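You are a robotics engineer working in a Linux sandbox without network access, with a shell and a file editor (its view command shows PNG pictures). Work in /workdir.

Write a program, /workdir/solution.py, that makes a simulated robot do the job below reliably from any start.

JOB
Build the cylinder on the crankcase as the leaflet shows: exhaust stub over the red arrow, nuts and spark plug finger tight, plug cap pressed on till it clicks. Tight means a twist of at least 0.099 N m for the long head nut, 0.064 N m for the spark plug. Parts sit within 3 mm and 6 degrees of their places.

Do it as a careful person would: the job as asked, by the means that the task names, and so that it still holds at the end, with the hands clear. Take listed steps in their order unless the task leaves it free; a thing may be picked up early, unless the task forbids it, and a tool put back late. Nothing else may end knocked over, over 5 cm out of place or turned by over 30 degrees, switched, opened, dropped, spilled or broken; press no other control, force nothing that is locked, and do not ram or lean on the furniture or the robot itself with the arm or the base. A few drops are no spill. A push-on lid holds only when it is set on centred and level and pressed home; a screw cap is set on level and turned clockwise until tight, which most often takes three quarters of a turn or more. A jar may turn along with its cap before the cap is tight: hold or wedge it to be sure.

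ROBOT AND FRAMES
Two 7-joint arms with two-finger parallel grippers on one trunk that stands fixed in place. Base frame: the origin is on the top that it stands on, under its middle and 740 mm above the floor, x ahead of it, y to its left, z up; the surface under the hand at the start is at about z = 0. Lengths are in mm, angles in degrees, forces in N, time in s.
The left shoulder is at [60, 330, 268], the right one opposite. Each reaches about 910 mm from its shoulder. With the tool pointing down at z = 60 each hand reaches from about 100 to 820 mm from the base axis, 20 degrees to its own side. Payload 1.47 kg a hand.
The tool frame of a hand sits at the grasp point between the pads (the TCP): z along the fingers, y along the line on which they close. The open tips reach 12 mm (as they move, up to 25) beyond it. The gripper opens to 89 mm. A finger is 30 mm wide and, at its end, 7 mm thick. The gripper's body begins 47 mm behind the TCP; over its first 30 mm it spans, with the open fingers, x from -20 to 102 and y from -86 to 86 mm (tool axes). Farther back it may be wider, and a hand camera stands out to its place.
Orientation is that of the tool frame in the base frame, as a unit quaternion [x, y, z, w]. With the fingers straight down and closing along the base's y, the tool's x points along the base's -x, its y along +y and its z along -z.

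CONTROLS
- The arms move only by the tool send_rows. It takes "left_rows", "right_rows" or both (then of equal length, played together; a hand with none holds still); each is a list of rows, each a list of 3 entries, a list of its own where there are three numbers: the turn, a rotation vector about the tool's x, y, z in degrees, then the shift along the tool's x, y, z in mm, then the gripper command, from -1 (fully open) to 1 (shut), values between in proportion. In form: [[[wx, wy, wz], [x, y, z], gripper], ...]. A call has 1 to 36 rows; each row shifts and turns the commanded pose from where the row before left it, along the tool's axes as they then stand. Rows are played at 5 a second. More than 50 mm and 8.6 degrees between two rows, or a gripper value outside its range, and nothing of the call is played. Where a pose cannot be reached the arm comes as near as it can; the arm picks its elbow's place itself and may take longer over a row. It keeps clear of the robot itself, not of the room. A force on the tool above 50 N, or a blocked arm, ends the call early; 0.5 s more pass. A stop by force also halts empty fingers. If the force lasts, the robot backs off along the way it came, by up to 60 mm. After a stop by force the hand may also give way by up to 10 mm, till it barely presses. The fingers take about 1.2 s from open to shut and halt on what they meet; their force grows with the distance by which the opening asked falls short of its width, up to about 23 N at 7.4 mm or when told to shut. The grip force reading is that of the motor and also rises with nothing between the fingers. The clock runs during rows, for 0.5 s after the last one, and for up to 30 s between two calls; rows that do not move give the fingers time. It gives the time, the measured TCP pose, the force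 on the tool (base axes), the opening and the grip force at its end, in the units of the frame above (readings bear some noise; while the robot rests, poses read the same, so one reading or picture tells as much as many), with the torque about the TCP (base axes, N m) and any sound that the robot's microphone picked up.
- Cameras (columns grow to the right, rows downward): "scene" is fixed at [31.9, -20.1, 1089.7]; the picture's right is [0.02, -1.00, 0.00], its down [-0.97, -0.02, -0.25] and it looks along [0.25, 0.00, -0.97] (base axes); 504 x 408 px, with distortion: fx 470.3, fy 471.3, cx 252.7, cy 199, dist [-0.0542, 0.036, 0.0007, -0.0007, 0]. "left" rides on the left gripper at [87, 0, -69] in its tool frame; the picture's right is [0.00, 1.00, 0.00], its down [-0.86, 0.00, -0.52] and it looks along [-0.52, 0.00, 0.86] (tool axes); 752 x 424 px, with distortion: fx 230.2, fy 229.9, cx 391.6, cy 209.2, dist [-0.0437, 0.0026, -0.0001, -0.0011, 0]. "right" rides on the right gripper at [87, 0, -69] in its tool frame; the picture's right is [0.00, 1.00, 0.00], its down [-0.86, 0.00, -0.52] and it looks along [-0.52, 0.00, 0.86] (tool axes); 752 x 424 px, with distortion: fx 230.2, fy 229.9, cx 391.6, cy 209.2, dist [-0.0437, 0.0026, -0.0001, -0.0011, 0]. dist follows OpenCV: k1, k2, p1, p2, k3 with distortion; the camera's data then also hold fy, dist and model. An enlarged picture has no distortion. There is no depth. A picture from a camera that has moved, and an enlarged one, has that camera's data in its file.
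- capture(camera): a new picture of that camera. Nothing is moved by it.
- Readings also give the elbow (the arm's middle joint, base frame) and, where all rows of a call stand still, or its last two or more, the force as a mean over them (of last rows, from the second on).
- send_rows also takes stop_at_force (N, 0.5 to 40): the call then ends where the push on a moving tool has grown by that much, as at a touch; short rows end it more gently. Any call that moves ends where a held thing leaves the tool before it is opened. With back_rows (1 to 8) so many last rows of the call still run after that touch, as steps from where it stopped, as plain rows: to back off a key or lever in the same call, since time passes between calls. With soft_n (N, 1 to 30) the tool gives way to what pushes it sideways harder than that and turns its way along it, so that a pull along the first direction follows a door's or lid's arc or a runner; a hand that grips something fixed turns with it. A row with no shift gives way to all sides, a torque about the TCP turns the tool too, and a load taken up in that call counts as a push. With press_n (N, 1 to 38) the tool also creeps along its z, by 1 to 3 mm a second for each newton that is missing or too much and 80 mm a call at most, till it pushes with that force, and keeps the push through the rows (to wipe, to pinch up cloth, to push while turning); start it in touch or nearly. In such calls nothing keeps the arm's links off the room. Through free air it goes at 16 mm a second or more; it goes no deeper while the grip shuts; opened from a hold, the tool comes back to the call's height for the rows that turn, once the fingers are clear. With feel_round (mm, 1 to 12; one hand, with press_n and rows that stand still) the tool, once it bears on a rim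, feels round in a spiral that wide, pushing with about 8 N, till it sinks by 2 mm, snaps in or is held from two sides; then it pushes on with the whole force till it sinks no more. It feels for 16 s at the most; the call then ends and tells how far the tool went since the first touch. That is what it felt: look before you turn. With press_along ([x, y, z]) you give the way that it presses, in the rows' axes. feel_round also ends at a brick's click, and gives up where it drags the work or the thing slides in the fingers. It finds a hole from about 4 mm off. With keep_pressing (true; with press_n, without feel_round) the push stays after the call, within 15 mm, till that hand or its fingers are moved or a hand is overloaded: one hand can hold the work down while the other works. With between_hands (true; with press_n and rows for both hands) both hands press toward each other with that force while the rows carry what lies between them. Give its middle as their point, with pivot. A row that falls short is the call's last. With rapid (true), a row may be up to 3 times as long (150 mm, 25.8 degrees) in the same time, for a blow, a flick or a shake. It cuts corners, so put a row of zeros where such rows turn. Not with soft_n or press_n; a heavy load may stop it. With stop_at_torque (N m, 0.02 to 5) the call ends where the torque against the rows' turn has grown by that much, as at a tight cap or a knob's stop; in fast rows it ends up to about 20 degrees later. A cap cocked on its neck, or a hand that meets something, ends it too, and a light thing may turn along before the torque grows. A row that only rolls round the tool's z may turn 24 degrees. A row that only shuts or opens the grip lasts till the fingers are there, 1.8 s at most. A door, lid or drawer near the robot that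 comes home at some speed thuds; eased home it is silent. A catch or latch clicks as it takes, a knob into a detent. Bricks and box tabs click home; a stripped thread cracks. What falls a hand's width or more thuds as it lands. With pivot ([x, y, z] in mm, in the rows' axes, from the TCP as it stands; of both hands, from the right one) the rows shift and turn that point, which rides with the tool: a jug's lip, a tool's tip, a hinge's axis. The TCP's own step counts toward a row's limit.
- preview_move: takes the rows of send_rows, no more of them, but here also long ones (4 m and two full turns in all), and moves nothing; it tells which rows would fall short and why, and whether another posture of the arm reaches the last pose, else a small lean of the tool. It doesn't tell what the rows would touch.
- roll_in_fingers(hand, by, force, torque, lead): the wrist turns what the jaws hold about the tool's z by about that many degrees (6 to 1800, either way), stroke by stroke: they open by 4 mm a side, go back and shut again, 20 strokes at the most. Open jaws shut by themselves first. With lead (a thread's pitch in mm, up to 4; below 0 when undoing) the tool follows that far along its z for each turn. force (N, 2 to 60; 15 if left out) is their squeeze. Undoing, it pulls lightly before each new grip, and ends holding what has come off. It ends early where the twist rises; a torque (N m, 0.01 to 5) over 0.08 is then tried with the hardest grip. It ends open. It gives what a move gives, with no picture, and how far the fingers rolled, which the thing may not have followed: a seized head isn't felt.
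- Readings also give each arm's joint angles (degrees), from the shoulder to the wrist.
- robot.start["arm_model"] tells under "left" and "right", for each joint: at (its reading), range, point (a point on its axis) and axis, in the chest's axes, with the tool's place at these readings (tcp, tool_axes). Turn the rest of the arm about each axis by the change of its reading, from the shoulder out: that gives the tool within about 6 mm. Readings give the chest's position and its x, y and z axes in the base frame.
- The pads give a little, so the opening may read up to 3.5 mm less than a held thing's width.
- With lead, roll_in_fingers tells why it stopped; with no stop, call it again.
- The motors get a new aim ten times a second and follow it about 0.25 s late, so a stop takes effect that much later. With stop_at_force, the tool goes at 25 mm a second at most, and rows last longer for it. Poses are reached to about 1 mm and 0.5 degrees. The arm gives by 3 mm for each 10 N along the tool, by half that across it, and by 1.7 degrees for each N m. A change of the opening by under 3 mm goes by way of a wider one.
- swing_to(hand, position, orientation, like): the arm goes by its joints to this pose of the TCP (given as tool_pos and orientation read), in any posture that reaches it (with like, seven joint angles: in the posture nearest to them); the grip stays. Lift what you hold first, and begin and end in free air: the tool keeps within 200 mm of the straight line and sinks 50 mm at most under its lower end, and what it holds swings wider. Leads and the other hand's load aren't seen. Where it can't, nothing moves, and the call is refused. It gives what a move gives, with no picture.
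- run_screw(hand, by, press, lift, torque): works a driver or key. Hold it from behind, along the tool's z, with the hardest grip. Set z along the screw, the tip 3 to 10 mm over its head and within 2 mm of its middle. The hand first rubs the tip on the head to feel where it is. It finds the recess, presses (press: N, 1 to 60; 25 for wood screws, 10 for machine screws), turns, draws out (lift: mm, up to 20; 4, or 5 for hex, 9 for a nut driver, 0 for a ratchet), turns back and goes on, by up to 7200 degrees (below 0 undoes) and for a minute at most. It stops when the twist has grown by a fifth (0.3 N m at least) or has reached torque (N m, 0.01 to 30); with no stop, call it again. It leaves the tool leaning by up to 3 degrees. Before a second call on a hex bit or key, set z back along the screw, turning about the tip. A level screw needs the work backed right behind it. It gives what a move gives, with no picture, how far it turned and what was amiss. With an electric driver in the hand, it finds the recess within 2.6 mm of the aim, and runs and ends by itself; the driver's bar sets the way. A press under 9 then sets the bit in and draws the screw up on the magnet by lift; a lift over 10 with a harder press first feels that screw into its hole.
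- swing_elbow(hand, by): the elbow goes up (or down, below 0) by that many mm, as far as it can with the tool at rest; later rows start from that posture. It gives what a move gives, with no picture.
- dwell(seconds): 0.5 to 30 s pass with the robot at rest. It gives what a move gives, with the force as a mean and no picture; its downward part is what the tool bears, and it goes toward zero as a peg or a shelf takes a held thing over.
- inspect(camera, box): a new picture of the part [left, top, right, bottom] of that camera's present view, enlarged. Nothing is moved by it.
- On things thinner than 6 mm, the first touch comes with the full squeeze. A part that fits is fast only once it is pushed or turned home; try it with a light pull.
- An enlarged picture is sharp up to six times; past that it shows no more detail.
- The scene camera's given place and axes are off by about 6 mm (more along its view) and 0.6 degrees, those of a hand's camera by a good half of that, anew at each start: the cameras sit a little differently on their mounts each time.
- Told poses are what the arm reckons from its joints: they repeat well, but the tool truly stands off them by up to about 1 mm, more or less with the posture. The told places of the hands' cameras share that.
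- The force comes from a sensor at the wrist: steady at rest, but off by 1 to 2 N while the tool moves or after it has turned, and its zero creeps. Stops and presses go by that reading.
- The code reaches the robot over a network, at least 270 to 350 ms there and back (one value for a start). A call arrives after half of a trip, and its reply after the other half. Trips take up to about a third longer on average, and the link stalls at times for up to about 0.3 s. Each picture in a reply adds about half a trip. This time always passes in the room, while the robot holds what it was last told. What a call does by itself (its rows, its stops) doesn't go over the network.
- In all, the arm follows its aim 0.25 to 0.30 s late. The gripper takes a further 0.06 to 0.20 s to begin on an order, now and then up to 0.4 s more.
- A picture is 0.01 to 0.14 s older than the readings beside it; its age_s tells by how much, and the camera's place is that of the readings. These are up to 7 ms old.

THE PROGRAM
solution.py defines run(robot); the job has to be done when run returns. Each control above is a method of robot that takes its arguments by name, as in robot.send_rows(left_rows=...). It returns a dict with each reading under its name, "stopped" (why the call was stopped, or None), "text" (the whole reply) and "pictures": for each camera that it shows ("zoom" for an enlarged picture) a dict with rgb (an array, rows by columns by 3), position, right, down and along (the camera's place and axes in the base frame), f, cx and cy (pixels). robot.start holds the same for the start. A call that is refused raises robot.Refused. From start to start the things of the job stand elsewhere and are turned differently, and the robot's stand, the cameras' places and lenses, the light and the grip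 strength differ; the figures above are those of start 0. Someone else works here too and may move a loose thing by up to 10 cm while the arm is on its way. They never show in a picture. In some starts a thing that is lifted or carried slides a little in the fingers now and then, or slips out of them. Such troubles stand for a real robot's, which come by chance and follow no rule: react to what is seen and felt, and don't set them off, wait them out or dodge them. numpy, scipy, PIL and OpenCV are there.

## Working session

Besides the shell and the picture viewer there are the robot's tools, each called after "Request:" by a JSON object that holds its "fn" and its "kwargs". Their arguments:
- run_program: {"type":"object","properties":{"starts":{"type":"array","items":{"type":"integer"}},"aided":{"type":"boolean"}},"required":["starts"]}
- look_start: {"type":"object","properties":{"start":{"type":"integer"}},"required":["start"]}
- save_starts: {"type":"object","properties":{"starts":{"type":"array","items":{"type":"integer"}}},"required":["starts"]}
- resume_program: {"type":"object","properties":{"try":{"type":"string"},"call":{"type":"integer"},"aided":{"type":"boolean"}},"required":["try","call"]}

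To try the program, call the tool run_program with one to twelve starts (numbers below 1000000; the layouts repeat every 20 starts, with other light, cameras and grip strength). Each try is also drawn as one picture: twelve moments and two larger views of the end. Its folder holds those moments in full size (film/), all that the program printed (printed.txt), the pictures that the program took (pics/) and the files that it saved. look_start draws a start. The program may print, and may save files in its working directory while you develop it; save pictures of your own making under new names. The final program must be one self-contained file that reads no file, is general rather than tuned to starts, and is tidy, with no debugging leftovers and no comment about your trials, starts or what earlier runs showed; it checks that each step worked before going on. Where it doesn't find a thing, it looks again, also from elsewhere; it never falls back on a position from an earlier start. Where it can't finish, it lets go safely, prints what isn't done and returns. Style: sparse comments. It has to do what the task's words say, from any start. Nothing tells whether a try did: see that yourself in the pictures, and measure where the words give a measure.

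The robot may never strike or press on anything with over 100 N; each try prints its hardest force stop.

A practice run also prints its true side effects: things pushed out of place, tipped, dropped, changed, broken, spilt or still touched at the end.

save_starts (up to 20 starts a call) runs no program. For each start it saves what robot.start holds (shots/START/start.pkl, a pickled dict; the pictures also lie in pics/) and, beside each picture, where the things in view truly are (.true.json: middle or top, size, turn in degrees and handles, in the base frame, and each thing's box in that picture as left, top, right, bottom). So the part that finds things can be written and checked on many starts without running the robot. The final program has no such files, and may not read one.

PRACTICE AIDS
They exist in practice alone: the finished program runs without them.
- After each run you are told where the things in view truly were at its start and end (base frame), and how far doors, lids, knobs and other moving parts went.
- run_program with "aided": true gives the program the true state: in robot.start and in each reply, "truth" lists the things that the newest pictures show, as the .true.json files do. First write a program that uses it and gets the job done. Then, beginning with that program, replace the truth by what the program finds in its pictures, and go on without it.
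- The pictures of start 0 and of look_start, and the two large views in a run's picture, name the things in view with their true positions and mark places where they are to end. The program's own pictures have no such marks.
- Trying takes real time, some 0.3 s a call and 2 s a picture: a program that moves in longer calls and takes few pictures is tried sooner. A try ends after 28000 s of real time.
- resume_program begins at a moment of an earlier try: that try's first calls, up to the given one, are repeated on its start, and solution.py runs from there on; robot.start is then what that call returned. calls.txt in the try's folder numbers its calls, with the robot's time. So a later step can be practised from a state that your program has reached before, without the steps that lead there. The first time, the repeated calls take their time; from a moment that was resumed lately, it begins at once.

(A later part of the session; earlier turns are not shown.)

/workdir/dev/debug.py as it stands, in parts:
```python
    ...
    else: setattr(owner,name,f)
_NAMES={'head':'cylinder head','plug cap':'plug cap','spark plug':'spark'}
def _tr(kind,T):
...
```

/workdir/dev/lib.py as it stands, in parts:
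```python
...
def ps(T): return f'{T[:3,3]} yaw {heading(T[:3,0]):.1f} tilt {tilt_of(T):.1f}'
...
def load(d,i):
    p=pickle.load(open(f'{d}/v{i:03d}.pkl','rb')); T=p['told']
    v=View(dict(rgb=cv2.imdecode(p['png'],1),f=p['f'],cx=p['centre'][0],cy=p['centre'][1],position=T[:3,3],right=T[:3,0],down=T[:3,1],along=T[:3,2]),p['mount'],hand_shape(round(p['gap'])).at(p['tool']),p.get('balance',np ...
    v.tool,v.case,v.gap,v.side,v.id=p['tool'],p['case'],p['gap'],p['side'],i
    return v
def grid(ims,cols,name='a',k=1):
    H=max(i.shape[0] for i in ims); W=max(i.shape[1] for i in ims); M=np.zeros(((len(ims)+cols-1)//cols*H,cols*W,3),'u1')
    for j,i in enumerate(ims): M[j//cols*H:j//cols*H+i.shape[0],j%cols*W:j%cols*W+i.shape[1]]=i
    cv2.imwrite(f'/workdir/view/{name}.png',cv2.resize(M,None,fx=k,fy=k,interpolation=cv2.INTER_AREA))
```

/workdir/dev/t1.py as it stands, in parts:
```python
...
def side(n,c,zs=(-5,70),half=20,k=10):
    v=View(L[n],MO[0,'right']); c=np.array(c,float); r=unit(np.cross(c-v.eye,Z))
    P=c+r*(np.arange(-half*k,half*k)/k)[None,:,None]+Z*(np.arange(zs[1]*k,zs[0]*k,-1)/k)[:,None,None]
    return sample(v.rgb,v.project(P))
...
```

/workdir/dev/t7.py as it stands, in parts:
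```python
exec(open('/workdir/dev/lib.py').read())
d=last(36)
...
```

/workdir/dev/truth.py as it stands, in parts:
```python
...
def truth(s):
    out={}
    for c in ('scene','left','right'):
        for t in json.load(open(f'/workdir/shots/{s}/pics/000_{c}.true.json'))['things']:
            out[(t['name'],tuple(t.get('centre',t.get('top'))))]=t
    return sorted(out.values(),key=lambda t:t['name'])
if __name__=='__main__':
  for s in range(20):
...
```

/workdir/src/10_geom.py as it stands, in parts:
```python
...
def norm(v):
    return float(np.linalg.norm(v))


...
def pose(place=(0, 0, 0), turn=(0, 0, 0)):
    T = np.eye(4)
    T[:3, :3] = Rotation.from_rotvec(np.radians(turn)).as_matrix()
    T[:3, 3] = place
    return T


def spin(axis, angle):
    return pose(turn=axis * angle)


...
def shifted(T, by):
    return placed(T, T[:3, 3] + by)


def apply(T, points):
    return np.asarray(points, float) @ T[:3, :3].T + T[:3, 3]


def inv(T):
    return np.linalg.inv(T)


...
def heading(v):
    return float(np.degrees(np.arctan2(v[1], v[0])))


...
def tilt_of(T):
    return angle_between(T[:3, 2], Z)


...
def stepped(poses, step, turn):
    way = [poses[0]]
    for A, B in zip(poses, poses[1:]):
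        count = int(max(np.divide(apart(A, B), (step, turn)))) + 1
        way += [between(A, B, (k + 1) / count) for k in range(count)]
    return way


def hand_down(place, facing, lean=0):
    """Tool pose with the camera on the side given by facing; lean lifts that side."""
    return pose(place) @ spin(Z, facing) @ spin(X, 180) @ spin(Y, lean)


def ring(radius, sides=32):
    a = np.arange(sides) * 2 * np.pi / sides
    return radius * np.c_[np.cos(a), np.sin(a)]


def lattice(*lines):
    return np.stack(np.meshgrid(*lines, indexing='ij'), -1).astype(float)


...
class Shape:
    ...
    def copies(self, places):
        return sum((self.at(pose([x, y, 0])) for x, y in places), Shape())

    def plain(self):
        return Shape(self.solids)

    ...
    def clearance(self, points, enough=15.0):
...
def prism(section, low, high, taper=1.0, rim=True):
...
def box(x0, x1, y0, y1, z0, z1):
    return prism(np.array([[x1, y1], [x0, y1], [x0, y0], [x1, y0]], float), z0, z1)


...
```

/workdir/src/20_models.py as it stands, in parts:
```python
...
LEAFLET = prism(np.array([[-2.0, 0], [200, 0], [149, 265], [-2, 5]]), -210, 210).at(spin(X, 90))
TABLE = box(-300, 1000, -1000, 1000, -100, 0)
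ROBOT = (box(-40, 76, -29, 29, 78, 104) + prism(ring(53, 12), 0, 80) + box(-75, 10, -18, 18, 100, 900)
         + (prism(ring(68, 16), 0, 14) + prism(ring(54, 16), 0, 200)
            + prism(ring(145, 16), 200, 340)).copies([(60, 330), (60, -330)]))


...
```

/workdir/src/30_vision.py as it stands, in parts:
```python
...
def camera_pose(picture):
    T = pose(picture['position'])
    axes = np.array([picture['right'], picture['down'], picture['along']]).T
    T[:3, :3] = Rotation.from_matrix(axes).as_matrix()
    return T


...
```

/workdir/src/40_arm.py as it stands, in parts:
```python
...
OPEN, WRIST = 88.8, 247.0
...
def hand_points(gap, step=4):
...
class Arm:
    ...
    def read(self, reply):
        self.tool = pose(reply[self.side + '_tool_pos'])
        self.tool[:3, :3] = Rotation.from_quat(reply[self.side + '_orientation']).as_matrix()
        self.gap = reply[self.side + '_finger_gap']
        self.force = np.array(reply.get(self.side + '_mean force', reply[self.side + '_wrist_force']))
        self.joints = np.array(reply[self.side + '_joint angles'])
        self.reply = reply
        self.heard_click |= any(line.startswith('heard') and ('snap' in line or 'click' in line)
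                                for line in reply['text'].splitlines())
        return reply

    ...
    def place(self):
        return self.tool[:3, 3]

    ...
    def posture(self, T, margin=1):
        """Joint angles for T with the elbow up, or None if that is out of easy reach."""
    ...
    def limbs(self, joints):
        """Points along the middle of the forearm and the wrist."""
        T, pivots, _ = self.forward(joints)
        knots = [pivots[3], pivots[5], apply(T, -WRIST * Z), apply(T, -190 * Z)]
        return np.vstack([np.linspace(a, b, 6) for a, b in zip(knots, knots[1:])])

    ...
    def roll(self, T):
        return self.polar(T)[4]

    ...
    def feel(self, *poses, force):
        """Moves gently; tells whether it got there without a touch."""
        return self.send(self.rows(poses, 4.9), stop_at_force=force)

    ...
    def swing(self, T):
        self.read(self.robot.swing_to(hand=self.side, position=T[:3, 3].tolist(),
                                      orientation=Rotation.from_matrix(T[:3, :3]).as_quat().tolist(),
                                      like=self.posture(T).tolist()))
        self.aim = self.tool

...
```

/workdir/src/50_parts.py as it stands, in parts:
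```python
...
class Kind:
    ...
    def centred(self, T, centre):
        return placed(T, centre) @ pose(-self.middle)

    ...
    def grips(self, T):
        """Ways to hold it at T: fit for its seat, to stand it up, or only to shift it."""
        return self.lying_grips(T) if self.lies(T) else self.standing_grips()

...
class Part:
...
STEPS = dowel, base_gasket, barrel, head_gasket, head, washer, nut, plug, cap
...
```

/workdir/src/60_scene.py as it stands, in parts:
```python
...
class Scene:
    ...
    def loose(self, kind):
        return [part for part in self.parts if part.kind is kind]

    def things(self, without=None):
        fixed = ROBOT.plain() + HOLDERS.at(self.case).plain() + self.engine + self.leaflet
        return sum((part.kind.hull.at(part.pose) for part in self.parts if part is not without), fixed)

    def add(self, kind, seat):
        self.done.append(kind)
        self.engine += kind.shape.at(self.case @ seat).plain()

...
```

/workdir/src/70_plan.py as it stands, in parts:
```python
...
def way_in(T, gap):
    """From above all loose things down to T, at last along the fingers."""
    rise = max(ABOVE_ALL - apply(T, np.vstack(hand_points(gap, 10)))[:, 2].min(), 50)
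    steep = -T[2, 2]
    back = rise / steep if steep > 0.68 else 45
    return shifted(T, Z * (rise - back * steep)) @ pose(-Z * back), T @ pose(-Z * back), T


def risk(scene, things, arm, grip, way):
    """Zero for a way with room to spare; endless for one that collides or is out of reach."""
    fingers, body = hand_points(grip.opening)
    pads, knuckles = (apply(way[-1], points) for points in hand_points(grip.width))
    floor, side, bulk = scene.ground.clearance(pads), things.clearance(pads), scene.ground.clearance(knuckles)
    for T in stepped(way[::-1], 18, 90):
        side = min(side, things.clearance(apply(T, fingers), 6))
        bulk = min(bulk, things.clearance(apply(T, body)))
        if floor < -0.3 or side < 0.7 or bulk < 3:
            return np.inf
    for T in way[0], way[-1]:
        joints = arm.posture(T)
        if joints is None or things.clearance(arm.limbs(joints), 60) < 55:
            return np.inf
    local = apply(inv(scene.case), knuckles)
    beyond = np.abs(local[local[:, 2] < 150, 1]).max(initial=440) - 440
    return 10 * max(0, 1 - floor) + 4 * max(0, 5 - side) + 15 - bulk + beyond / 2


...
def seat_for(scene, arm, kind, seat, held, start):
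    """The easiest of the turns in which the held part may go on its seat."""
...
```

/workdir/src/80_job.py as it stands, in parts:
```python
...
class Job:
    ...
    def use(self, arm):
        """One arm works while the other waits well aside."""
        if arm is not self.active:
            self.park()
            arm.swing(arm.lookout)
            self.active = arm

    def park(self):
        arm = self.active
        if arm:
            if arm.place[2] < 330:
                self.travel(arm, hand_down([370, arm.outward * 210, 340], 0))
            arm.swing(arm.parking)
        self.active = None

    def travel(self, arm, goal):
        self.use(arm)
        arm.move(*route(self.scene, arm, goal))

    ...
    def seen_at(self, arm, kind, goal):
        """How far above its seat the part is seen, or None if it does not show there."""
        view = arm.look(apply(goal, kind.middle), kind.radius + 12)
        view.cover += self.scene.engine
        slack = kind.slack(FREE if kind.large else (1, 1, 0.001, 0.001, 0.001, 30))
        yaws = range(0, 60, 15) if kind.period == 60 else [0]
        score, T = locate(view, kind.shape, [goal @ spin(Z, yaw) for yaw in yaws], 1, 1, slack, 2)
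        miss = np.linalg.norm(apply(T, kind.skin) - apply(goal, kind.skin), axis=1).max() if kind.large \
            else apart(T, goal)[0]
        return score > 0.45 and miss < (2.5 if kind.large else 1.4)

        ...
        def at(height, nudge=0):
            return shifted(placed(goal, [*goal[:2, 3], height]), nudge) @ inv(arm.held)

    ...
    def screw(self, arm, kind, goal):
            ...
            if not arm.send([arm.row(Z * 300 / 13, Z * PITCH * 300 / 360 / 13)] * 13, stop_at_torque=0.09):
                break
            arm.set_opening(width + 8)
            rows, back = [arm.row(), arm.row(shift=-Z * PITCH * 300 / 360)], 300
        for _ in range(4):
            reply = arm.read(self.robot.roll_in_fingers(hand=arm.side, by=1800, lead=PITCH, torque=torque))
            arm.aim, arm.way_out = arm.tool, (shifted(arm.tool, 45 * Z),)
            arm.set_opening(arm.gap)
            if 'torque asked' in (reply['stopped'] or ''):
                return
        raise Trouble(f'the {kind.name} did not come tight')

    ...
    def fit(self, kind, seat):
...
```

```bash
cd /workdir && python3 - <<'E'
import re
p='src/80_job.py'; s=open(p).read()
s=s.replace('''        arm = self.active
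        if arm:
            if arm.place[2] < 330:
                self.travel(arm, hand_down([370, arm.outward * 210, 340], 0))
            arm.swing(arm.parking)
        self.active = None
''','''        if self.active:
            self.travel(self.active, self.active.parking)
        self.active = None
''')
s=s.replace('''        """How far above its seat the part is seen, or None if it does not show there."""
''','')
open(p,'w').write(s)
E
cat > dev/mock.py <<'E'
# kinematic mock of the robot: tests planner and flow on the truth layouts
exec(open('/workdir/dev/lib.py').read())
sys.path.insert(0,'/workdir/dev'); from truth import truth
KN={'barrel':barrel,'copper':head_gasket,'green':base_gasket,'cylinder head':head,'washer':washer,'dowel':dowel,'nut':nut,'cap':cap,'spark':plug}
AZ={(7,'spark plug'):179,(17,'spark plug'):0,(16,'plug cap'):0}
def layout(s):
    ts=truth(s); g=[t for t in ts if 'green base' in t['name']][0]['centre']; case=pose([g[0]+17,g[1]-305,0]); sc=Scene(case)
    lf=[t for t in ts if 'leaflet' in t['name']]
    sc.leaflet=LEAFLET.at(pose([case[0,3]+219,case[1,3],0])).plain()
    for t in ts:
        k=next((k for n,k in KN.items() if n in t['name']),None)
        if not k: continue
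        R=spin(Z,t['yaw']+90)
        if t['tilt']>35: R=spin(Z,AZ.get((s,k.name),t['yaw'])+90)@spin(X,t['tilt'])
        elif t['tilt']: R=spin(Y,-t['tilt'])@R
        T=k.centred(R,t['centre'])
        if k is barrel: T=T@pose(8*X)
        if k.height<2: T[2,3]=17
        sc.parts.append(Part(k,T))
    return sc
class Mock:
    class Refused(Exception): pass
    def __init__(s,n):
        s.start=pickle.load(open(f'/workdir/shots/{n}/start.pkl','rb')); s.t=0; s.st=dict(s.start); s.notes=[]; s.width=None; s.floor=None
    def put(s,arm,T,gap=None):
        j=arm.posture(T,0)
        if j is None: s.notes.append(f'UNREACH {arm.side} {ps(T)}')
        else: s.st[arm.side+'_joint angles']=j
        s.st[arm.side+'_tool_pos']=T[:3,3].copy(); s.st[arm.side+'_orientation']=Rotation.from_matrix(T[:3,:3]).as_quat()
        if gap is not None: s.st[arm.side+'_finger_gap']=gap
    def send_rows(s,left_rows=None,right_rows=None,**o):
        arm=s.job.arms[left_rows is None]; T=arm.aim; rows=left_rows or right_rows; assert 0<len(rows)<=36; stop=None; s.t+=0.9
        for w,d,g in rows:
            assert norm(d)<=50 and (norm(w)<=8.6 or (norm(w[:2])<1e-6 and abs(w[2])<=24)),(w,d)
            T=T@pose(d,w); s.t+=0.2
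            if 'stop_at_force' in o and arm.load and norm((T@arm.held-arm.case)[:2,3])<45:
                k=arm.load.kind; fl={nut:173,plug:147.6,cap:169.3}.get(k,k.seats[0][2,3])
                if (T@arm.held)[2,3]<fl: T=shifted(T,Z*(fl-(T@arm.held)[2,3])); stop='touch'; break
        gap=OPEN*(1-g)/2
        s.put(arm,T,s.width if gap<1 else gap)
        return s.st|dict(stopped=stop,text='heard: snap')
    def swing_to(s,hand,position,orientation,like):
        T=pose(position); T[:3,:3]=Rotation.from_quat(orientation).as_matrix(); s.put(s.job.arms[hand=='right'],T); s.t+=3; return s.st|dict(stopped=None,text='')
    def roll_in_fingers(s,hand,**k):
        s.t+=15; s.st[hand+'_finger_gap']=21; return s.st|dict(stopped='torque asked',text='')
def trial(n,verbose):
    r=Mock(n); j=r.job=Job(r); j.scene=layout(n)
    for a in j.arms: a.case=j.scene.case
    j.use(j.arms[1]); out=[]
    j.examine=lambda a,p:None; j.gauge_hold=lambda a:None; j.check=lambda *a:True
    g=j.grasp
    def grasp(part,plan):
        r.width=plan.grip.width; T=plan.way[-1]
        out.append(f'{part.kind.name.split()[-1][:4]}:{plan.arm.side[0]}{"" if plan.grip.use=="fit" else plan.grip.use+"%d"%(180-tilt_of(T))+"/"}{plan.cost:.0f}')
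        if verbose: print(part.kind.name,plan.arm.side,plan.grip.use,round(plan.cost),ps(T),'->',ps(plan.goal@plan.grip.hand),f'roll {plan.arm.roll(T):.0f} {plan.arm.roll(plan.goal@plan.grip.hand):.0f} t={r.t:.0f}')
        g(part,plan)
    j.grasp=grasp; t=time.time()
    for k in STEPS:
        for seat in k.seats:
            if not j.scene.loose(k): j.scene.add(k,seat); continue
            try: j.fit(k,seat)
            except Trouble as e:
                out.append(f'!!{e}'); j.active.load=None; j.scene.add(k,seat)
    j.park()
    print(n,f'sim {r.t:.0f} cpu {time.time()-t:.0f}',' '.join(out),r.notes[:3],flush=True)
if __name__=='__main__':
    for n in map(int,sys.argv[1:]): trial(n,len(sys.argv)==2)
E
python3 dev/mock.py 4
```

```text
dowel right fit 8 [ 351.   -136.     41.88] yaw 16.0 tilt 180.0 -> [271.   119.    96.88] yaw 45.0 tilt 180.0 roll -18 -20 t=6
dowel left fit 8 [172.   -22.    31.88] yaw -53.0 tilt 180.0 -> [329.    61.    96.88] yaw -30.0 tilt 180.0 roll 19 15 t=39
barrel left fit 2 [425.09 261.    78.67] yaw 47.0 tilt 180.0 -> [270.    90.   141.67] yaw -90.0 tilt 180.0 roll 58 -41 t=63
head right fit 22 [276.56 269.96  49.27] yaw 80.0 tilt 180.0 -> [329.    90.   179.27] yaw 90.0 tilt 180.0 roll 10 33 t=98
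washer right fit 4 [260.   -40.    39.99] yaw 15.0 tilt 180.0 -> [271.   119.   186.99] yaw 30.0 tilt 180.0 roll -40 -35 t=119
washer left fit 0 [260.   -95.    37.99] yaw -15.0 tilt 180.0 -> [329.    61.   184.99] yaw -0.0 tilt 180.0 roll 50 45 t=148
washer left fit 4 [ 260.   -150.     37.99] yaw -15.0 tilt 180.0 -> [329.   119.   184.99] yaw 15.0 tilt 180.0 roll 52 53 t=168
washer left fit 11 [ 260.   -205.     37.99] yaw -15.0 tilt 180.0 -> [271.    61.   184.99] yaw -0.0 tilt 180.0 roll 55 52 t=189
nut left fit 4 [382.   -33.    45.94] yaw -14.0 tilt 180.0 -> [271.   119.   201.54] yaw -15.0 tilt 180.0 roll 34 30 t=208
nut left fit 0 [437.   132.    40.94] yaw -22.0 tilt 180.0 -> [329.    61.   196.54] yaw -45.0 tilt 180.0 roll 6 -0 t=291
nut left fit 0 [432.   -17.    40.94] yaw 14.0 tilt 180.0 -> [329.   119.   196.54] yaw 15.0 tilt 180.0 roll 57 53 t=372
nut left fit 20 [ 381.   -192.     40.94] yaw 58.0 tilt 180.0 -> [271.    61.   196.54] yaw 60.0 tilt 180.0 roll 116 112 t=455
spark plug left fit 2 [419.   -98.    66.92] yaw -162.0 tilt 180.0 -> [300.    90.   197.92] yaw -60.0 tilt 180.0 roll -112 -15 t=538
plug cap right fit 0 [ 424.   -273.     59.19] yaw -18.0 tilt 180.0 -> [300.    90.   217.49] yaw 30.0 tilt 180.0 roll -27 -30 t=623
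4 sim 647 cpu 12 dowe:r8 dowe:l8 !!no hand can get at the base gasket barr:l2 !!no hand can get at the head gasket head:r22 wash:r4 wash:l0 wash:l4 wash:l11 nut:l4 nut:l0 nut:l0 nut:l20 plug:l2 cap:r0 []
```

```bash
cd /workdir && cat > dev/t8.py <<'E'
import sys; A=sys.argv; sys.argv=A[:1]
exec(open('/workdir/dev/mock.py').read())
def why(scene,things,arm,grip,way):
    fingers, body = hand_points(grip.opening)
    pads, knuckles = (apply(way[-1], points) for points in hand_points(grip.width))
    o=[scene.ground.clearance(pads), things.clearance(pads), scene.ground.clearance(knuckles)]
    W=stepped(way[::-1], 18, 90)
    o+=[min(things.clearance(apply(T,fingers)) for T in W),min(things.clearance(apply(T,body)) for T in W)]
    for T in way[0],way[-1]:
        j=arm.posture(T); o.append(-1 if j is None else things.clearance(arm.limbs(j),99))
    return np.array(o).round(1),arm.posture(way[0],0),arm.posture(way[-1],0)
if __name__=='__main__':
  n=int(A[1]); r=Mock(n); j=r.job=Job(r); sc=j.scene=layout(n); print(j.arms[0].limits)
  for a in j.arms: a.case=sc.case
  k=eval(A[2]); part=sc.loose(k)[int(A[3])]; print(ps(part.pose))
  for kk in STEPS[:STEPS.index(k)]:
    sc.parts=[p for p in sc.parts if p.kind is not kk]; [sc.add(kk,s) for s in kk.seats]
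  th=sc.things(part)
  for g in list(k.grips(part.pose)):
    if g.cost<=float(A[4]):
      for a in j.arms:
        T=part.pose@g.hand; w=way_in(T,g.opening); y=why(sc,th,a,g,w)
        print(a.side[0],round(heading(T[:3,0])),round(180-tilt_of(T)),y[0],None if y[1] is None else y[1].round(),round(risk(sc,th,a,g,w),1),round(seat_for(sc,a,k,k.seats[0],inv(g.hand),T)[0],1))
E
python3 dev/t8.py 4 base_gasket 0 0;python3 dev/t8.py 4 head_gasket 0 0; python3 dev/t8.py 4 washer 1 0 | awk 'NR%4==0 || NR<3'
```

```text
[[-175. -116. -175.   -3. -175.  -95. -175.]
 [ 175.  118.  175.  181.  175.  178.  175.]]
[283. 395.  17.] yaw 0.0 tilt 0.0
l 0 0 [ 2.5 15.  15.  15.  15.  13.5 -7.8] [-16. -39.   0. 173.  -0.  46. -16.] inf 0.7
r 0 0 [ 2.5 15.  15.  15.  15.  -1.  -1. ] None inf 0.3
l 90 0 [ 2.5 15.  15.  15.   9.9 13.7 -7.8] [-16. -39.   0. 173.  -0.  46.  74.] inf 0.7
r 90 0 [ 2.5 15.  15.  15.   9.9 -1.  -1. ] None inf 0.3
l 180 0 [ 2.5 15.  15.  15.  -2.1 -1.  -1. ] [-16. -39.   0. 173.   0.  46. 164.] inf 0.7
r 180 0 [ 2.5 15.  15.  15.  -2.1 -1.  -1. ] None inf 0.3
l -90 0 [ 2.5 15.  15.  15.   9.9 13.4 -7.8] [ -16.  -39.    0.  173.    0.   46. -106.] inf 0.7
r -90 0 [ 2.5 15.  15.  15.   9.9 -1.  -1. ] None inf 2.6
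[[-175. -116. -175.   -3. -175.  -95. -175.]
 [ 175.  118.  175.  181.  175.  178.  175.]]
[410. 395.  17.] yaw 0.0 tilt 0.0
l 0 0 [ 2.5 15.  15.  15.  15.  82.1 52.4] [-10. -10.   0. 150.  -0.  40. -10.] inf 0.9
r 0 0 [ 2.5 15.  15.  15.  15.  -1.  -1. ] None inf 0.1
l 90 0 [-0.5 15.  15.  15.  15.  82.3 52.5] [-11. -10.   0. 150.  -0.  40.  80.] inf 0.9
r 90 0 [-0.5 15.  15.  15.  15.  -1.  -1. ] None inf 0.1
l 180 0 [ 2.5 15.  15.  15.  15.  -1.  -1. ] [-11. -10.   0. 150.   0.  40. 169.] inf 0.9
r 180 0 [ 2.5 15.  15.  15.  15.  -1.  -1. ] None inf 0.1
l -90 0 [-0.5 15.  15.  15.  15.  82.  52.3] [ -11.  -10.    0.  150.    0.   40. -101.] inf 0.9
r -90 0 [-0.5 15.  15.  15.  15.  -1.  -1. ] None inf 2.3
[[-175. -116. -175.   -3. -175.  -95. -175.]
 [ 175.  118.  175.  181.  175.  178.  175.]]
l 0 0 [ 3.  15.  15.  15.  15.  99.  97.9] [ 65.   9.   0. 126.  -0.  45.  65.] 0.0 0.1
l 30 0 [-1.3 15.  15.  15.  15.  99.  97.9] [ 65.   9.   0. 126.  -0.  45.  95.] inf 0.1
l 60 0 [-3.  15.  15.  15.  15.  99.  97.9] [ 65.   9.   0. 126.   0.  45. 125.] inf 0.1
l 90 0 [-3.8 15.  15.  15.  15.  99.  97.9] [ 65.   9.   0. 126.   0.  45. 155.] inf 0.5
l 120 0 [-3. 15. 15. 15. 15. -1. -1.] None inf 1.0
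l 150 0 [-1.3 15.  15.  15.  15.  99.  97.7] [  65.    9.    0.  126.    0.   45. -145.] inf 0.3
l 180 0 [ 3.  15.  15.  15.  15.  99.  97.7] [  65.    9.    0.  126.    0.   45. -115.] 0.0 0.1
l -150 0 [-1.3 15.  15.  15.  15.  99.  97.7] [ 65.   9.   0. 126.  -0.  44. -85.] inf 0.1
l -120 0 [-3.  15.  15.  15.  15.  99.  97.7] [ 65.   9.   0. 126.  -0.  45. -55.] inf 0.1
l -90 0 [-3.8 15.  15.  15.  15.  99.  97.7] [ 65.   9.   0. 126.  -0.  45. -25.] inf 0.1
l -60 0 [-3.  15.  15.  15.  15.  99.  97.8] [ 65.   9.   0. 126.  -0.  45.   5.] inf 0.1
l -30 0 [-1.3 15.  15.  15.  15.  99.  97.9] [ 65.   9.   0. 126.  -0.  45.  35.] inf 0.1
```

```bash
cd /workdir && python3 - <<'E'
p='src/20_models.py'; s=open(p).read()
s=s.replace('''ROBOT = (box(-40, 76, -29, 29, 78, 104) + prism(ring(53, 12), 0, 80) + box(-75, 10, -18, 18, 100, 900)
         + (prism(ring(68, 16), 0, 14) + prism(ring(54, 16), 0, 200)
            + prism(ring(145, 16), 200, 340)).copies([(60, 330), (60, -330)]))
''','''MAST = box(-40, 76, -29, 29, 78, 104) + prism(ring(53, 12), 0, 80) + box(-75, 10, -18, 18, 100, 900)
ROBOT = MAST + (prism(ring(68, 16), 0, 14) + prism(ring(54, 16), 0, 200)
                + prism(ring(145, 16), 200, 340)).copies([(60, 330), (60, -330)])
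''')
open(p,'w').write(s)
p='src/70_plan.py'; s=open(p).read()
s=s.replace('''        if joints is None or things.clearance(arm.limbs(joints), 60) < 55:''','''        if joints is None or (MAST + scene.engine + scene.leaflet).clearance(arm.limbs(joints), 60) < 55:''')
open(p,'w').write(s)
E
(python3 dev/mock.py 0 1 2 3 4 5 6 7 8 9 > /tmp/m1.txt 2>&1 & python3 dev/mock.py 10 11 12 13 14 15 16 17 18 19 > /tmp/m2.txt 2>&1; wait; cat /tmp/m1.txt /tmp/m2.txt)
```

```text
0 sim 406 cpu 11 dowe:r8 !!no hand can get at the base gasket barr:r1 gask:l1 head:l0 wash:l7 !!no hand can get at the washer !!no hand can get at the washer !!no hand can get at the washer nut:l2 nut:r0 !!no hand can get at the nut !!no hand can get at the nut plug:l4 cap:l7 []
1 sim 697 cpu 15 dowe:r8 dowe:rstand19/46 dowe:r8 gask:l1 barr:l4 gask:l1 head:l1 wash:l9 wash:l16 !!no hand can get at the washer !!no hand can get at the washer nut:lstand19/51 nut:l8 nut:lstand19/55 nut:l11 nut:r5 nut:r2 plug:r3 cap:r0 []
2 sim 614 cpu 13 dowe:r19 dowe:rstand19/55 dowe:r8 !!there is no clear way for the right arm barr:r1 gask:l1 head:l1 wash:l3 wash:l9 wash:l18 !!no hand can get at the washer nut:l9 nut:lstand19/50 nut:l18 nut:r0 !!no hand can get at the nut plug:r3 cap:rstand19/52 cap:r5 []
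3 sim 707 cpu 11 dowe:r8 dowe:r9 gask:l1 barr:l1 gask:l1 !!no hand can get at the head wash:l0 wash:l5 wash:l4 wash:l11 nut:lstand19/49 nut:l4 nut:l0 nut:r0 nut:rstand50/23 nut:r0 plug:r3 cap:r4 ['UNREACH left [329.   61.  200.5] yaw 134.9 tilt 180.0', 'UNREACH left [329.   61.  200.5] yaw 134.9 tilt 180.0', 'UNREACH left [329.   61.  200.5] yaw 134.9 tilt 180.0']
4 sim 679 cpu 9 dowe:r8 dowe:r8 gask:l1 barr:l2 gask:l1 head:r22 wash:r0 wash:r0 wash:r0 wash:r0 nut:r5 nut:r4 nut:r1 nut:r12 plug:r3 cap:r8 []
5 sim 740 cpu 18 dowe:r8 dowe:rstand19/54 dowe:rstand19/44 dowe:rstand19/44 dowe:rstand19/44 dowe:rstand19/44 !!the dowel would not stand !!no hand can get at the base gasket barr:r7 gask:l1 head:l1 wash:l7 !!no hand can get at the washer !!no hand can get at the washer !!no hand can get at the washer nut:lstand19/45 nut:l4 nut:l10 nut:l16 nut:rstand19/50 nut:r0 plug:rstand30/58 plug:r3 cap:r0 []
6 sim 812 cpu 19 dowe:rstand19/50 dowe:rstand19/44 dowe:rstand19/44 dowe:rstand19/44 dowe:rstand19/44 !!the dowel would not stand dowe:rstand19/44 dowe:rstand19/44 dowe:rstand19/44 dowe:rstand19/44 dowe:rstand19/44 !!the dowel would not stand !!there is no clear way for the right arm barr:r2 gask:l1 !!no hand can get at the head wash:l0 wash:l3 wash:l10 wash:l19 nut:lstand19/57 nut:l24 nut:r0 nut:r2 nut:r0 plug:r3 cap:r0 []
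7 sim 758 cpu 20 dowe:r22 dowe:l33 gask:r28 barr:r8 gask:l1 head:l2 wash:l0 wash:l3 wash:l10 wash:l19 nut:l8 nut:l9 nut:r0 nut:rstand35/43 nut:r0 plug:rstand35/15 plug:r9 cap:r2 []
8 sim 268 cpu 14 dowe:l14 dowe:lstand19/64 dowe:l8 !!no hand can get at the base gasket barr:l5 gask:l1 head:l1 wash:l7 !!no hand can get at the washer !!no hand can get at the washer !!no hand can get at the washer !!no hand can get at the nut !!no hand can get at the nut !!no hand can get at the nut !!no hand can get at the nut plug:l4 cap:l6 []
9 sim 535 cpu 13 dowe:r8 !!there is no clear way for the right arm barr:r5 gask:l1 head:l5 wash:l0 wash:l3 wash:l10 wash:l19 nut:rstand30/51 nut:l24 nut:r0 !!no hand can get at the nut !!no hand can get at the nut plug:r4 cap:rstand35/29 cap:r0 []
10 sim 790 cpu 14 dowe:r9 dowe:r10 gask:r28 barr:r12 gask:l1 head:l1 wash:l0 wash:l3 wash:l10 wash:l21 nut:l5 nut:rstand30/54 nut:l24 nut:r0 nut:r2 plug:r3 cap:rstand30/55 cap:rstand19/44 cap:rstand19/44 cap:rstand19/44 cap:rstand19/44 !!the plug cap would not stand []
11 sim 625 cpu 14 dowe:r8 dowe:r8 gask:r28 barr:r11 gask:l1 !!no hand can get at the head wash:l0 wash:l3 wash:l17 wash:l24 nut:lstand19/47 nut:l0 nut:l1 nut:r4 !!no hand can get at the nut plug:rstand19/55 plug:rstand19/45 plug:rstand19/45 plug:rstand19/45 plug:rstand19/45 !!the spark plug would not stand cap:rstand19/44 cap:r0 []
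12 sim 639 cpu 12 dowe:r8 dowe:r8 !!no hand can get at the base gasket barr:r1 gask:l1 !!no hand can get at the head wash:l7 !!no hand can get at the washer !!no hand can get at the washer !!no hand can get at the washer nut:l2 nut:l10 nut:l8 nut:l1 plug:r0 cap:rstand19/57 cap:rstand19/44 cap:rstand19/44 cap:rstand19/44 cap:rstand19/44 !!the plug cap would not stand []
13 sim 637 cpu 12 dowe:rstand30/50 dowe:r8 dowe:r21 !!there is no clear way for the right arm barr:r13 gask:l1 !!no hand can get at the head wash:l0 wash:l3 wash:l10 wash:l19 nut:l4 nut:l2 nut:l12 nut:r0 plug:r8 !!no hand can get at the plug cap []
14 sim 697 cpu 16 dowe:rstand35/64 dowe:r8 dowe:r8 !!there is no clear way for the right arm barr:r2 gask:l1 head:l1 wash:l3 wash:l9 wash:l18 !!no hand can get at the washer nut:l4 nut:l4 nut:rstand19/44 nut:r0 nut:r3 plug:rstand30/56 plug:r0 cap:r0 []
15 sim 783 cpu 17 dowe:rstand45/61 dowe:r8 dowe:rstand30/48 dowe:rstand19/44 dowe:rstand19/44 dowe:rstand19/44 dowe:rstand19/44 !!the dowel would not stand !!there is no clear way for the right arm barr:r10 gask:l1 head:r14 wash:r0 wash:r0 wash:r0 wash:l19 nut:l4 nut:l0 nut:l10 nut:r3 plug:r2 cap:r7 []
16 sim 619 cpu 13 !!no hand can get at the dowel !!no hand can get at the dowel !!no hand can get at the base gasket barr:r6 gask:l1 !!no hand can get at the head wash:l7 !!no hand can get at the washer !!no hand can get at the washer !!no hand can get at the washer nut:l9 nut:l7 nut:rstand19/57 nut:rstand19/44 nut:rstand19/44 nut:rstand19/44 nut:rstand19/44 !!the nut would not stand nut:rstand19/44 nut:rstand19/44 nut:rstand19/44 nut:rstand19/44 nut:rstand19/44 !!the nut would not stand plug:r0 cap:rshift0/78 cap:rstand30/1 cap:r0 []
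17 sim 598 cpu 14 dowe:r9 dowe:rstand30/66 dowe:r8 !!there is no clear way for the right arm barr:r8 gask:l1 !!no hand can get at the head wash:l1 wash:l3 wash:l10 wash:l19 nut:l1 nut:l5 nut:r0 nut:rstand30/48 nut:rstand19/44 nut:rstand19/44 nut:rstand19/44 nut:rstand19/44 !!the nut would not stand !!no hand can get at the spark plug cap:r0 []
18 sim 647 cpu 11 dowe:r8 dowe:r8 !!there is no clear way for the right arm barr:r8 gask:l1 !!no hand can get at the head wash:l0 wash:l3 wash:l10 wash:l19 nut:l0 nut:l0 nut:r11 nut:rstand19/44 nut:r0 plug:r3 cap:r0 []
19 sim 594 cpu 10 dowe:r12 dowe:r8 gask:l1 barr:l1 gask:l1 head:l1 wash:l9 wash:l16 !!no hand can get at the washer !!no hand can get at the washer nut:l14 nut:l7 nut:rstand19/61 nut:r0 !!no hand can get at the nut plug:r7 cap:rstand19/53 cap:r0 ['UNREACH left [271.  -31.  200.5] yaw 119.8 tilt 180.0', 'UNREACH left [271.  -31.  200.5] yaw 119.8 tilt 180.0', 'UNREACH left [271.  -31.  200.5] yaw 119.8 tilt 180.0']
```

```bash
cd /workdir && ls runs/012_start36/film runs/012_start36/pics | head -40; python3 - <<'E'
import pickle,numpy as np
np.set_printoptions(precision=2,suppress=True)
s=pickle.load(open('shots/0/start.pkl','rb'))
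for a in('left','right'):
  m=s['arm_model'][a]
  for k in m: print(k,np.array(m[k]).tolist())
E
```

```text
runs/012_start36/film:
00_0s.png
01_7s.png
02_17s.png
03_22s.png
04_30s.png
05_36s.png
06_44s.png
07_54s.png
08_59s.png
09_67s.png
10_72s.png
11_72s.png

runs/012_start36/pics:
000_left.json
000_left.png
000_right.json
000_right.png
000_scene.json
000_scene.png
005_zoom.json
005_zoom.png
008_zoom.json
008_zoom.png
010_zoom.json
010_zoom.png
013_zoom.json
013_zoom.png
016_zoom.json
016_zoom.png
017_zoom.json
017_zoom.png
018_zoom.json
018_zoom.png
019_zoom.json
019_zoom.png
020_zoom.json
020_zoom.png
021_zoom.json
at [5.44, 14.94, 32.78, 87.9, -8.16, 79.7, -141.06]
range [[-175.0, 175.0], [-116.0, 118.0], [-175.0, 175.0], [-3.0, 181.0], [-175.0, 175.0], [-95.0, 178.0], [-175.0, 175.0]]
point [[60.0, 330.0, 0.0], [60.0, 330.0, 0.0], [135.2, 322.8, 283.1], [175.0, 290.5, 271.8], [455.1, 79.2, 285.1], [455.1, 79.2, 285.1], [514.2, 31.7, 188.0]]
axis [[0.0, 0.0, -1.0], [0.0949, 0.9955, 0.0], [-0.2567, 0.0245, -0.9662], [0.6005, 0.7874, -0.1396], [-0.7662, 0.6165, 0.1812], [0.6269, 0.7791, 0.0001], [0.0018, -0.0016, 1.0]]
slides [False, False, False, False, False, False, False]
tcp [513.9, 32.0, 38.2]
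tool_axes [[-1.0, -0.0021, 0.0018], [-0.0021, 1.0, 0.0016], [-0.0018, 0.0016, -1.0]]
at [88.48, -45.86, -51.38, 112.76, -34.53, 98.25, -138.2]
range [[-175.0, 175.0], [-116.0, 118.0], [-175.0, 175.0], [-3.0, 181.0], [-175.0, 175.0], [-95.0, 178.0], [-175.0, 175.0]]
point [[60.0, -330.0, 0.0], [60.0, -330.0, 0.0], [54.4, -540.2, 204.1], [96.0, -518.5, 227.6], [371.3, -331.6, 340.0], [371.3, -331.6, 340.0], [428.0, -281.0, 243.0]]
axis [[0.0, 0.0, 1.0], [-0.9996, 0.0266, 0.0], [-0.0191, -0.7174, 0.6964], [-0.6095, 0.5605, 0.5607], [0.7382, 0.6591, 0.1436], [-0.666, 0.746, -0.0003], [0.0003, -0.0001, -1.0]]
slides [False, False, False, False, False, False, False]
tcp [428.0, -281.0, 93.2]
tool_axes [[-1.0, 0.0007, -0.0003], [0.0007, 1.0, -0.0001], [0.0003, -0.0001, -1.0]]
```

View /workdir/runs/012_start36/film.png

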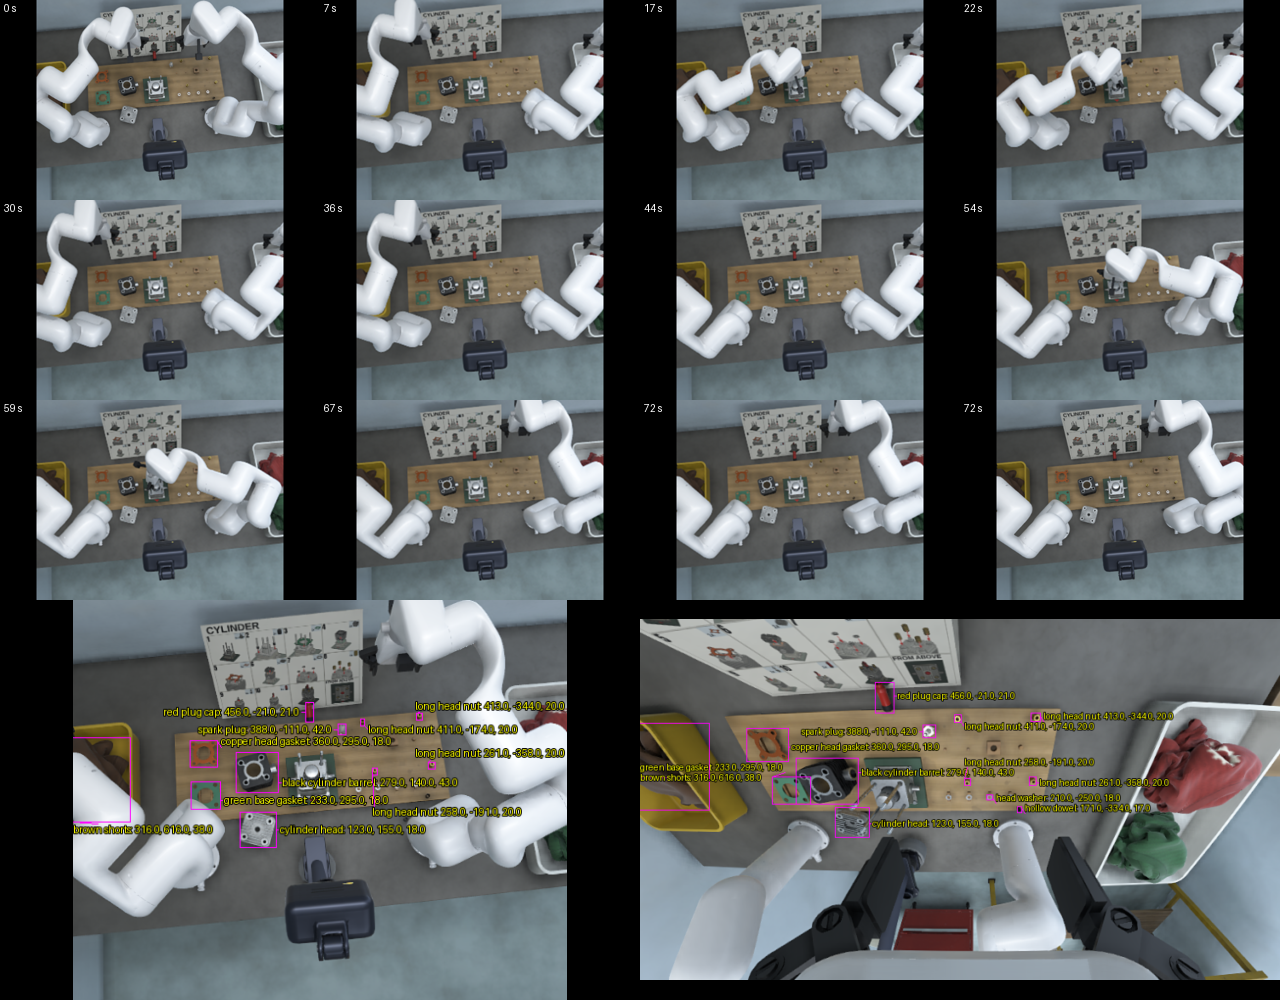

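```bash
cd /workdir && cat > dev/t7.py <<'E'
exec(open('/workdir/dev/lib.py').read())
ims=[]
for s in (1,5,8,13,18,19):
    ims+=[cv2.resize(cv2.imread(f'shots/{s}/pics/000_{c}.png'),(460,260),interpolation=cv2.INTER_AREA) for c in('scene','left','right')]
grid(ims,3)
st=pickle.load(open('shots/0/start.pkl','rb'))
class R: start=st
a=Arm(R,'left')
for r,z in (300,400),(350,400),(400,400),(350,500),(400,500),(300,550):
    print(r,z,a.posture(hand_down(a.shoulder*[1,1,0]+apply(spin(Z,145),[r,0,z]),145)))
E
python3 dev/t7.py
```

```text
300 400 [-144.97  -32.2     0.    117.96   -0.02   94.25    0.04]
350 400 [-144.97  -22.93    0.    111.11   -0.02   91.83    0.04]
400 400 [-144.97  -13.54    0.    102.87   -0.02   90.69    0.04]
350 500 [-144.97  -15.22    0.     86.71   -0.02  108.51    0.03]
400 500 [-144.97   -5.63    0.     77.2    -0.02  108.45    0.03]
300 550 [-144.96  -17.55    0.     78.61   -0.02  118.95    0.03]
```

View /workdir/view/a.png

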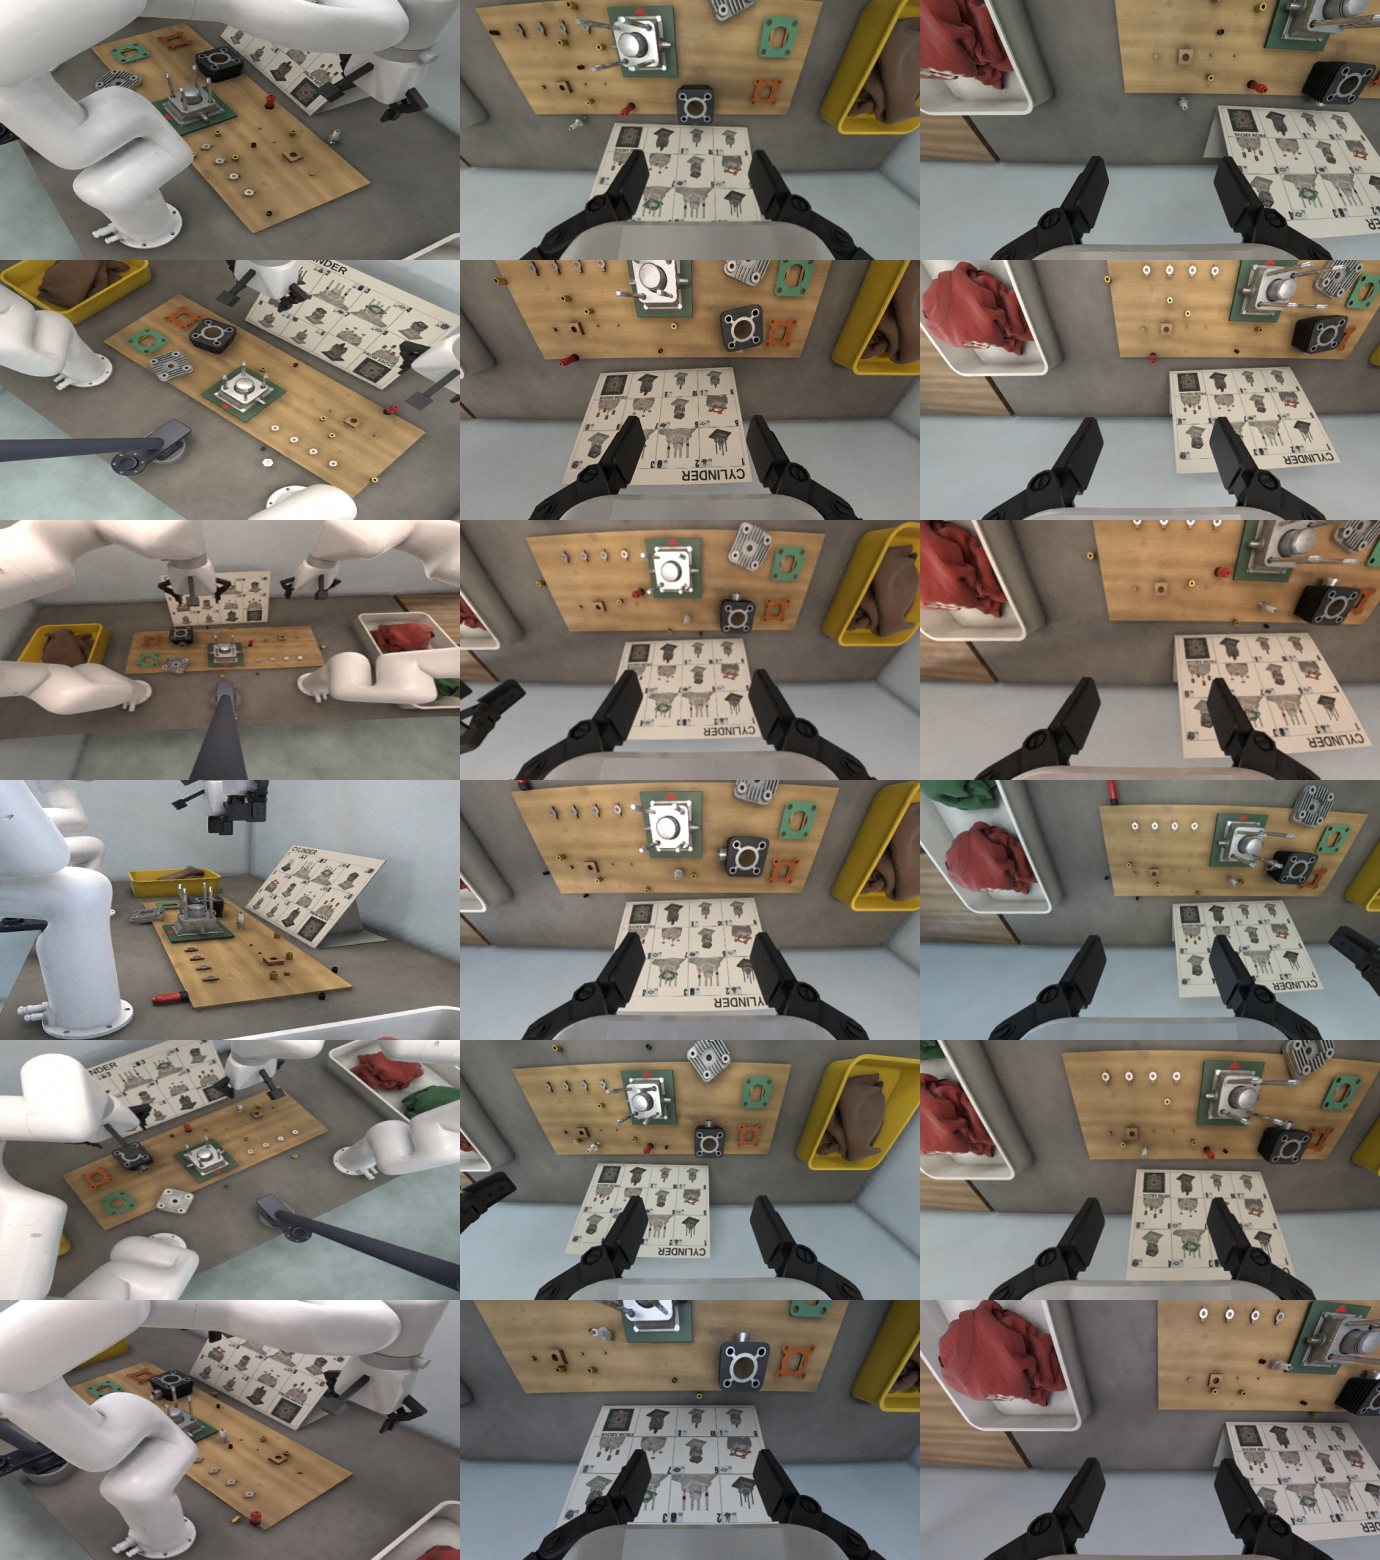

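```bash
cd /workdir && cat > dev/t7.py <<'E'
exec(open('/workdir/dev/lib.py').read())
ims=[]
for s,c in ((8,'left'),(5,'left'),(8,'scene'),(13,'right')):
    p=pickle.load(open(f'shots/{s}/start.pkl','rb'))['pictures'][c]; T=camera_pose(p)
    g=lattice(np.arange(800,-700,-5),np.arange(1500,-1500,-5),[0])[:,:,0]; l=apply(inv(T),g.reshape(-1,3)); ok=(l[:,2]>10)&(np.hypot(l[:,0],l[:,1])<2.3*l[:,2])
    px=cv2.projectPoints(l,np.zeros(3),np.zeros(3),np.array([[p['f'],0,p['cx']],[0,p['f'],p['cy']],[0,0,1]]),np.array(p['dist']))[0][:,0]; px[~ok]=-9
    im=cv2.remap(p['rgb'][:,:,::-1],px.reshape(*g.shape[:2],2).astype('f4'),None,1)
    for y in(1000,0,-1000): im[:,(1500-y)//5]=(0,0,255)
    im[160]=(0,0,255); ims.append(im)
grid(ims,2)
E
python3 dev/t7.py
```

```text
(no output)
```

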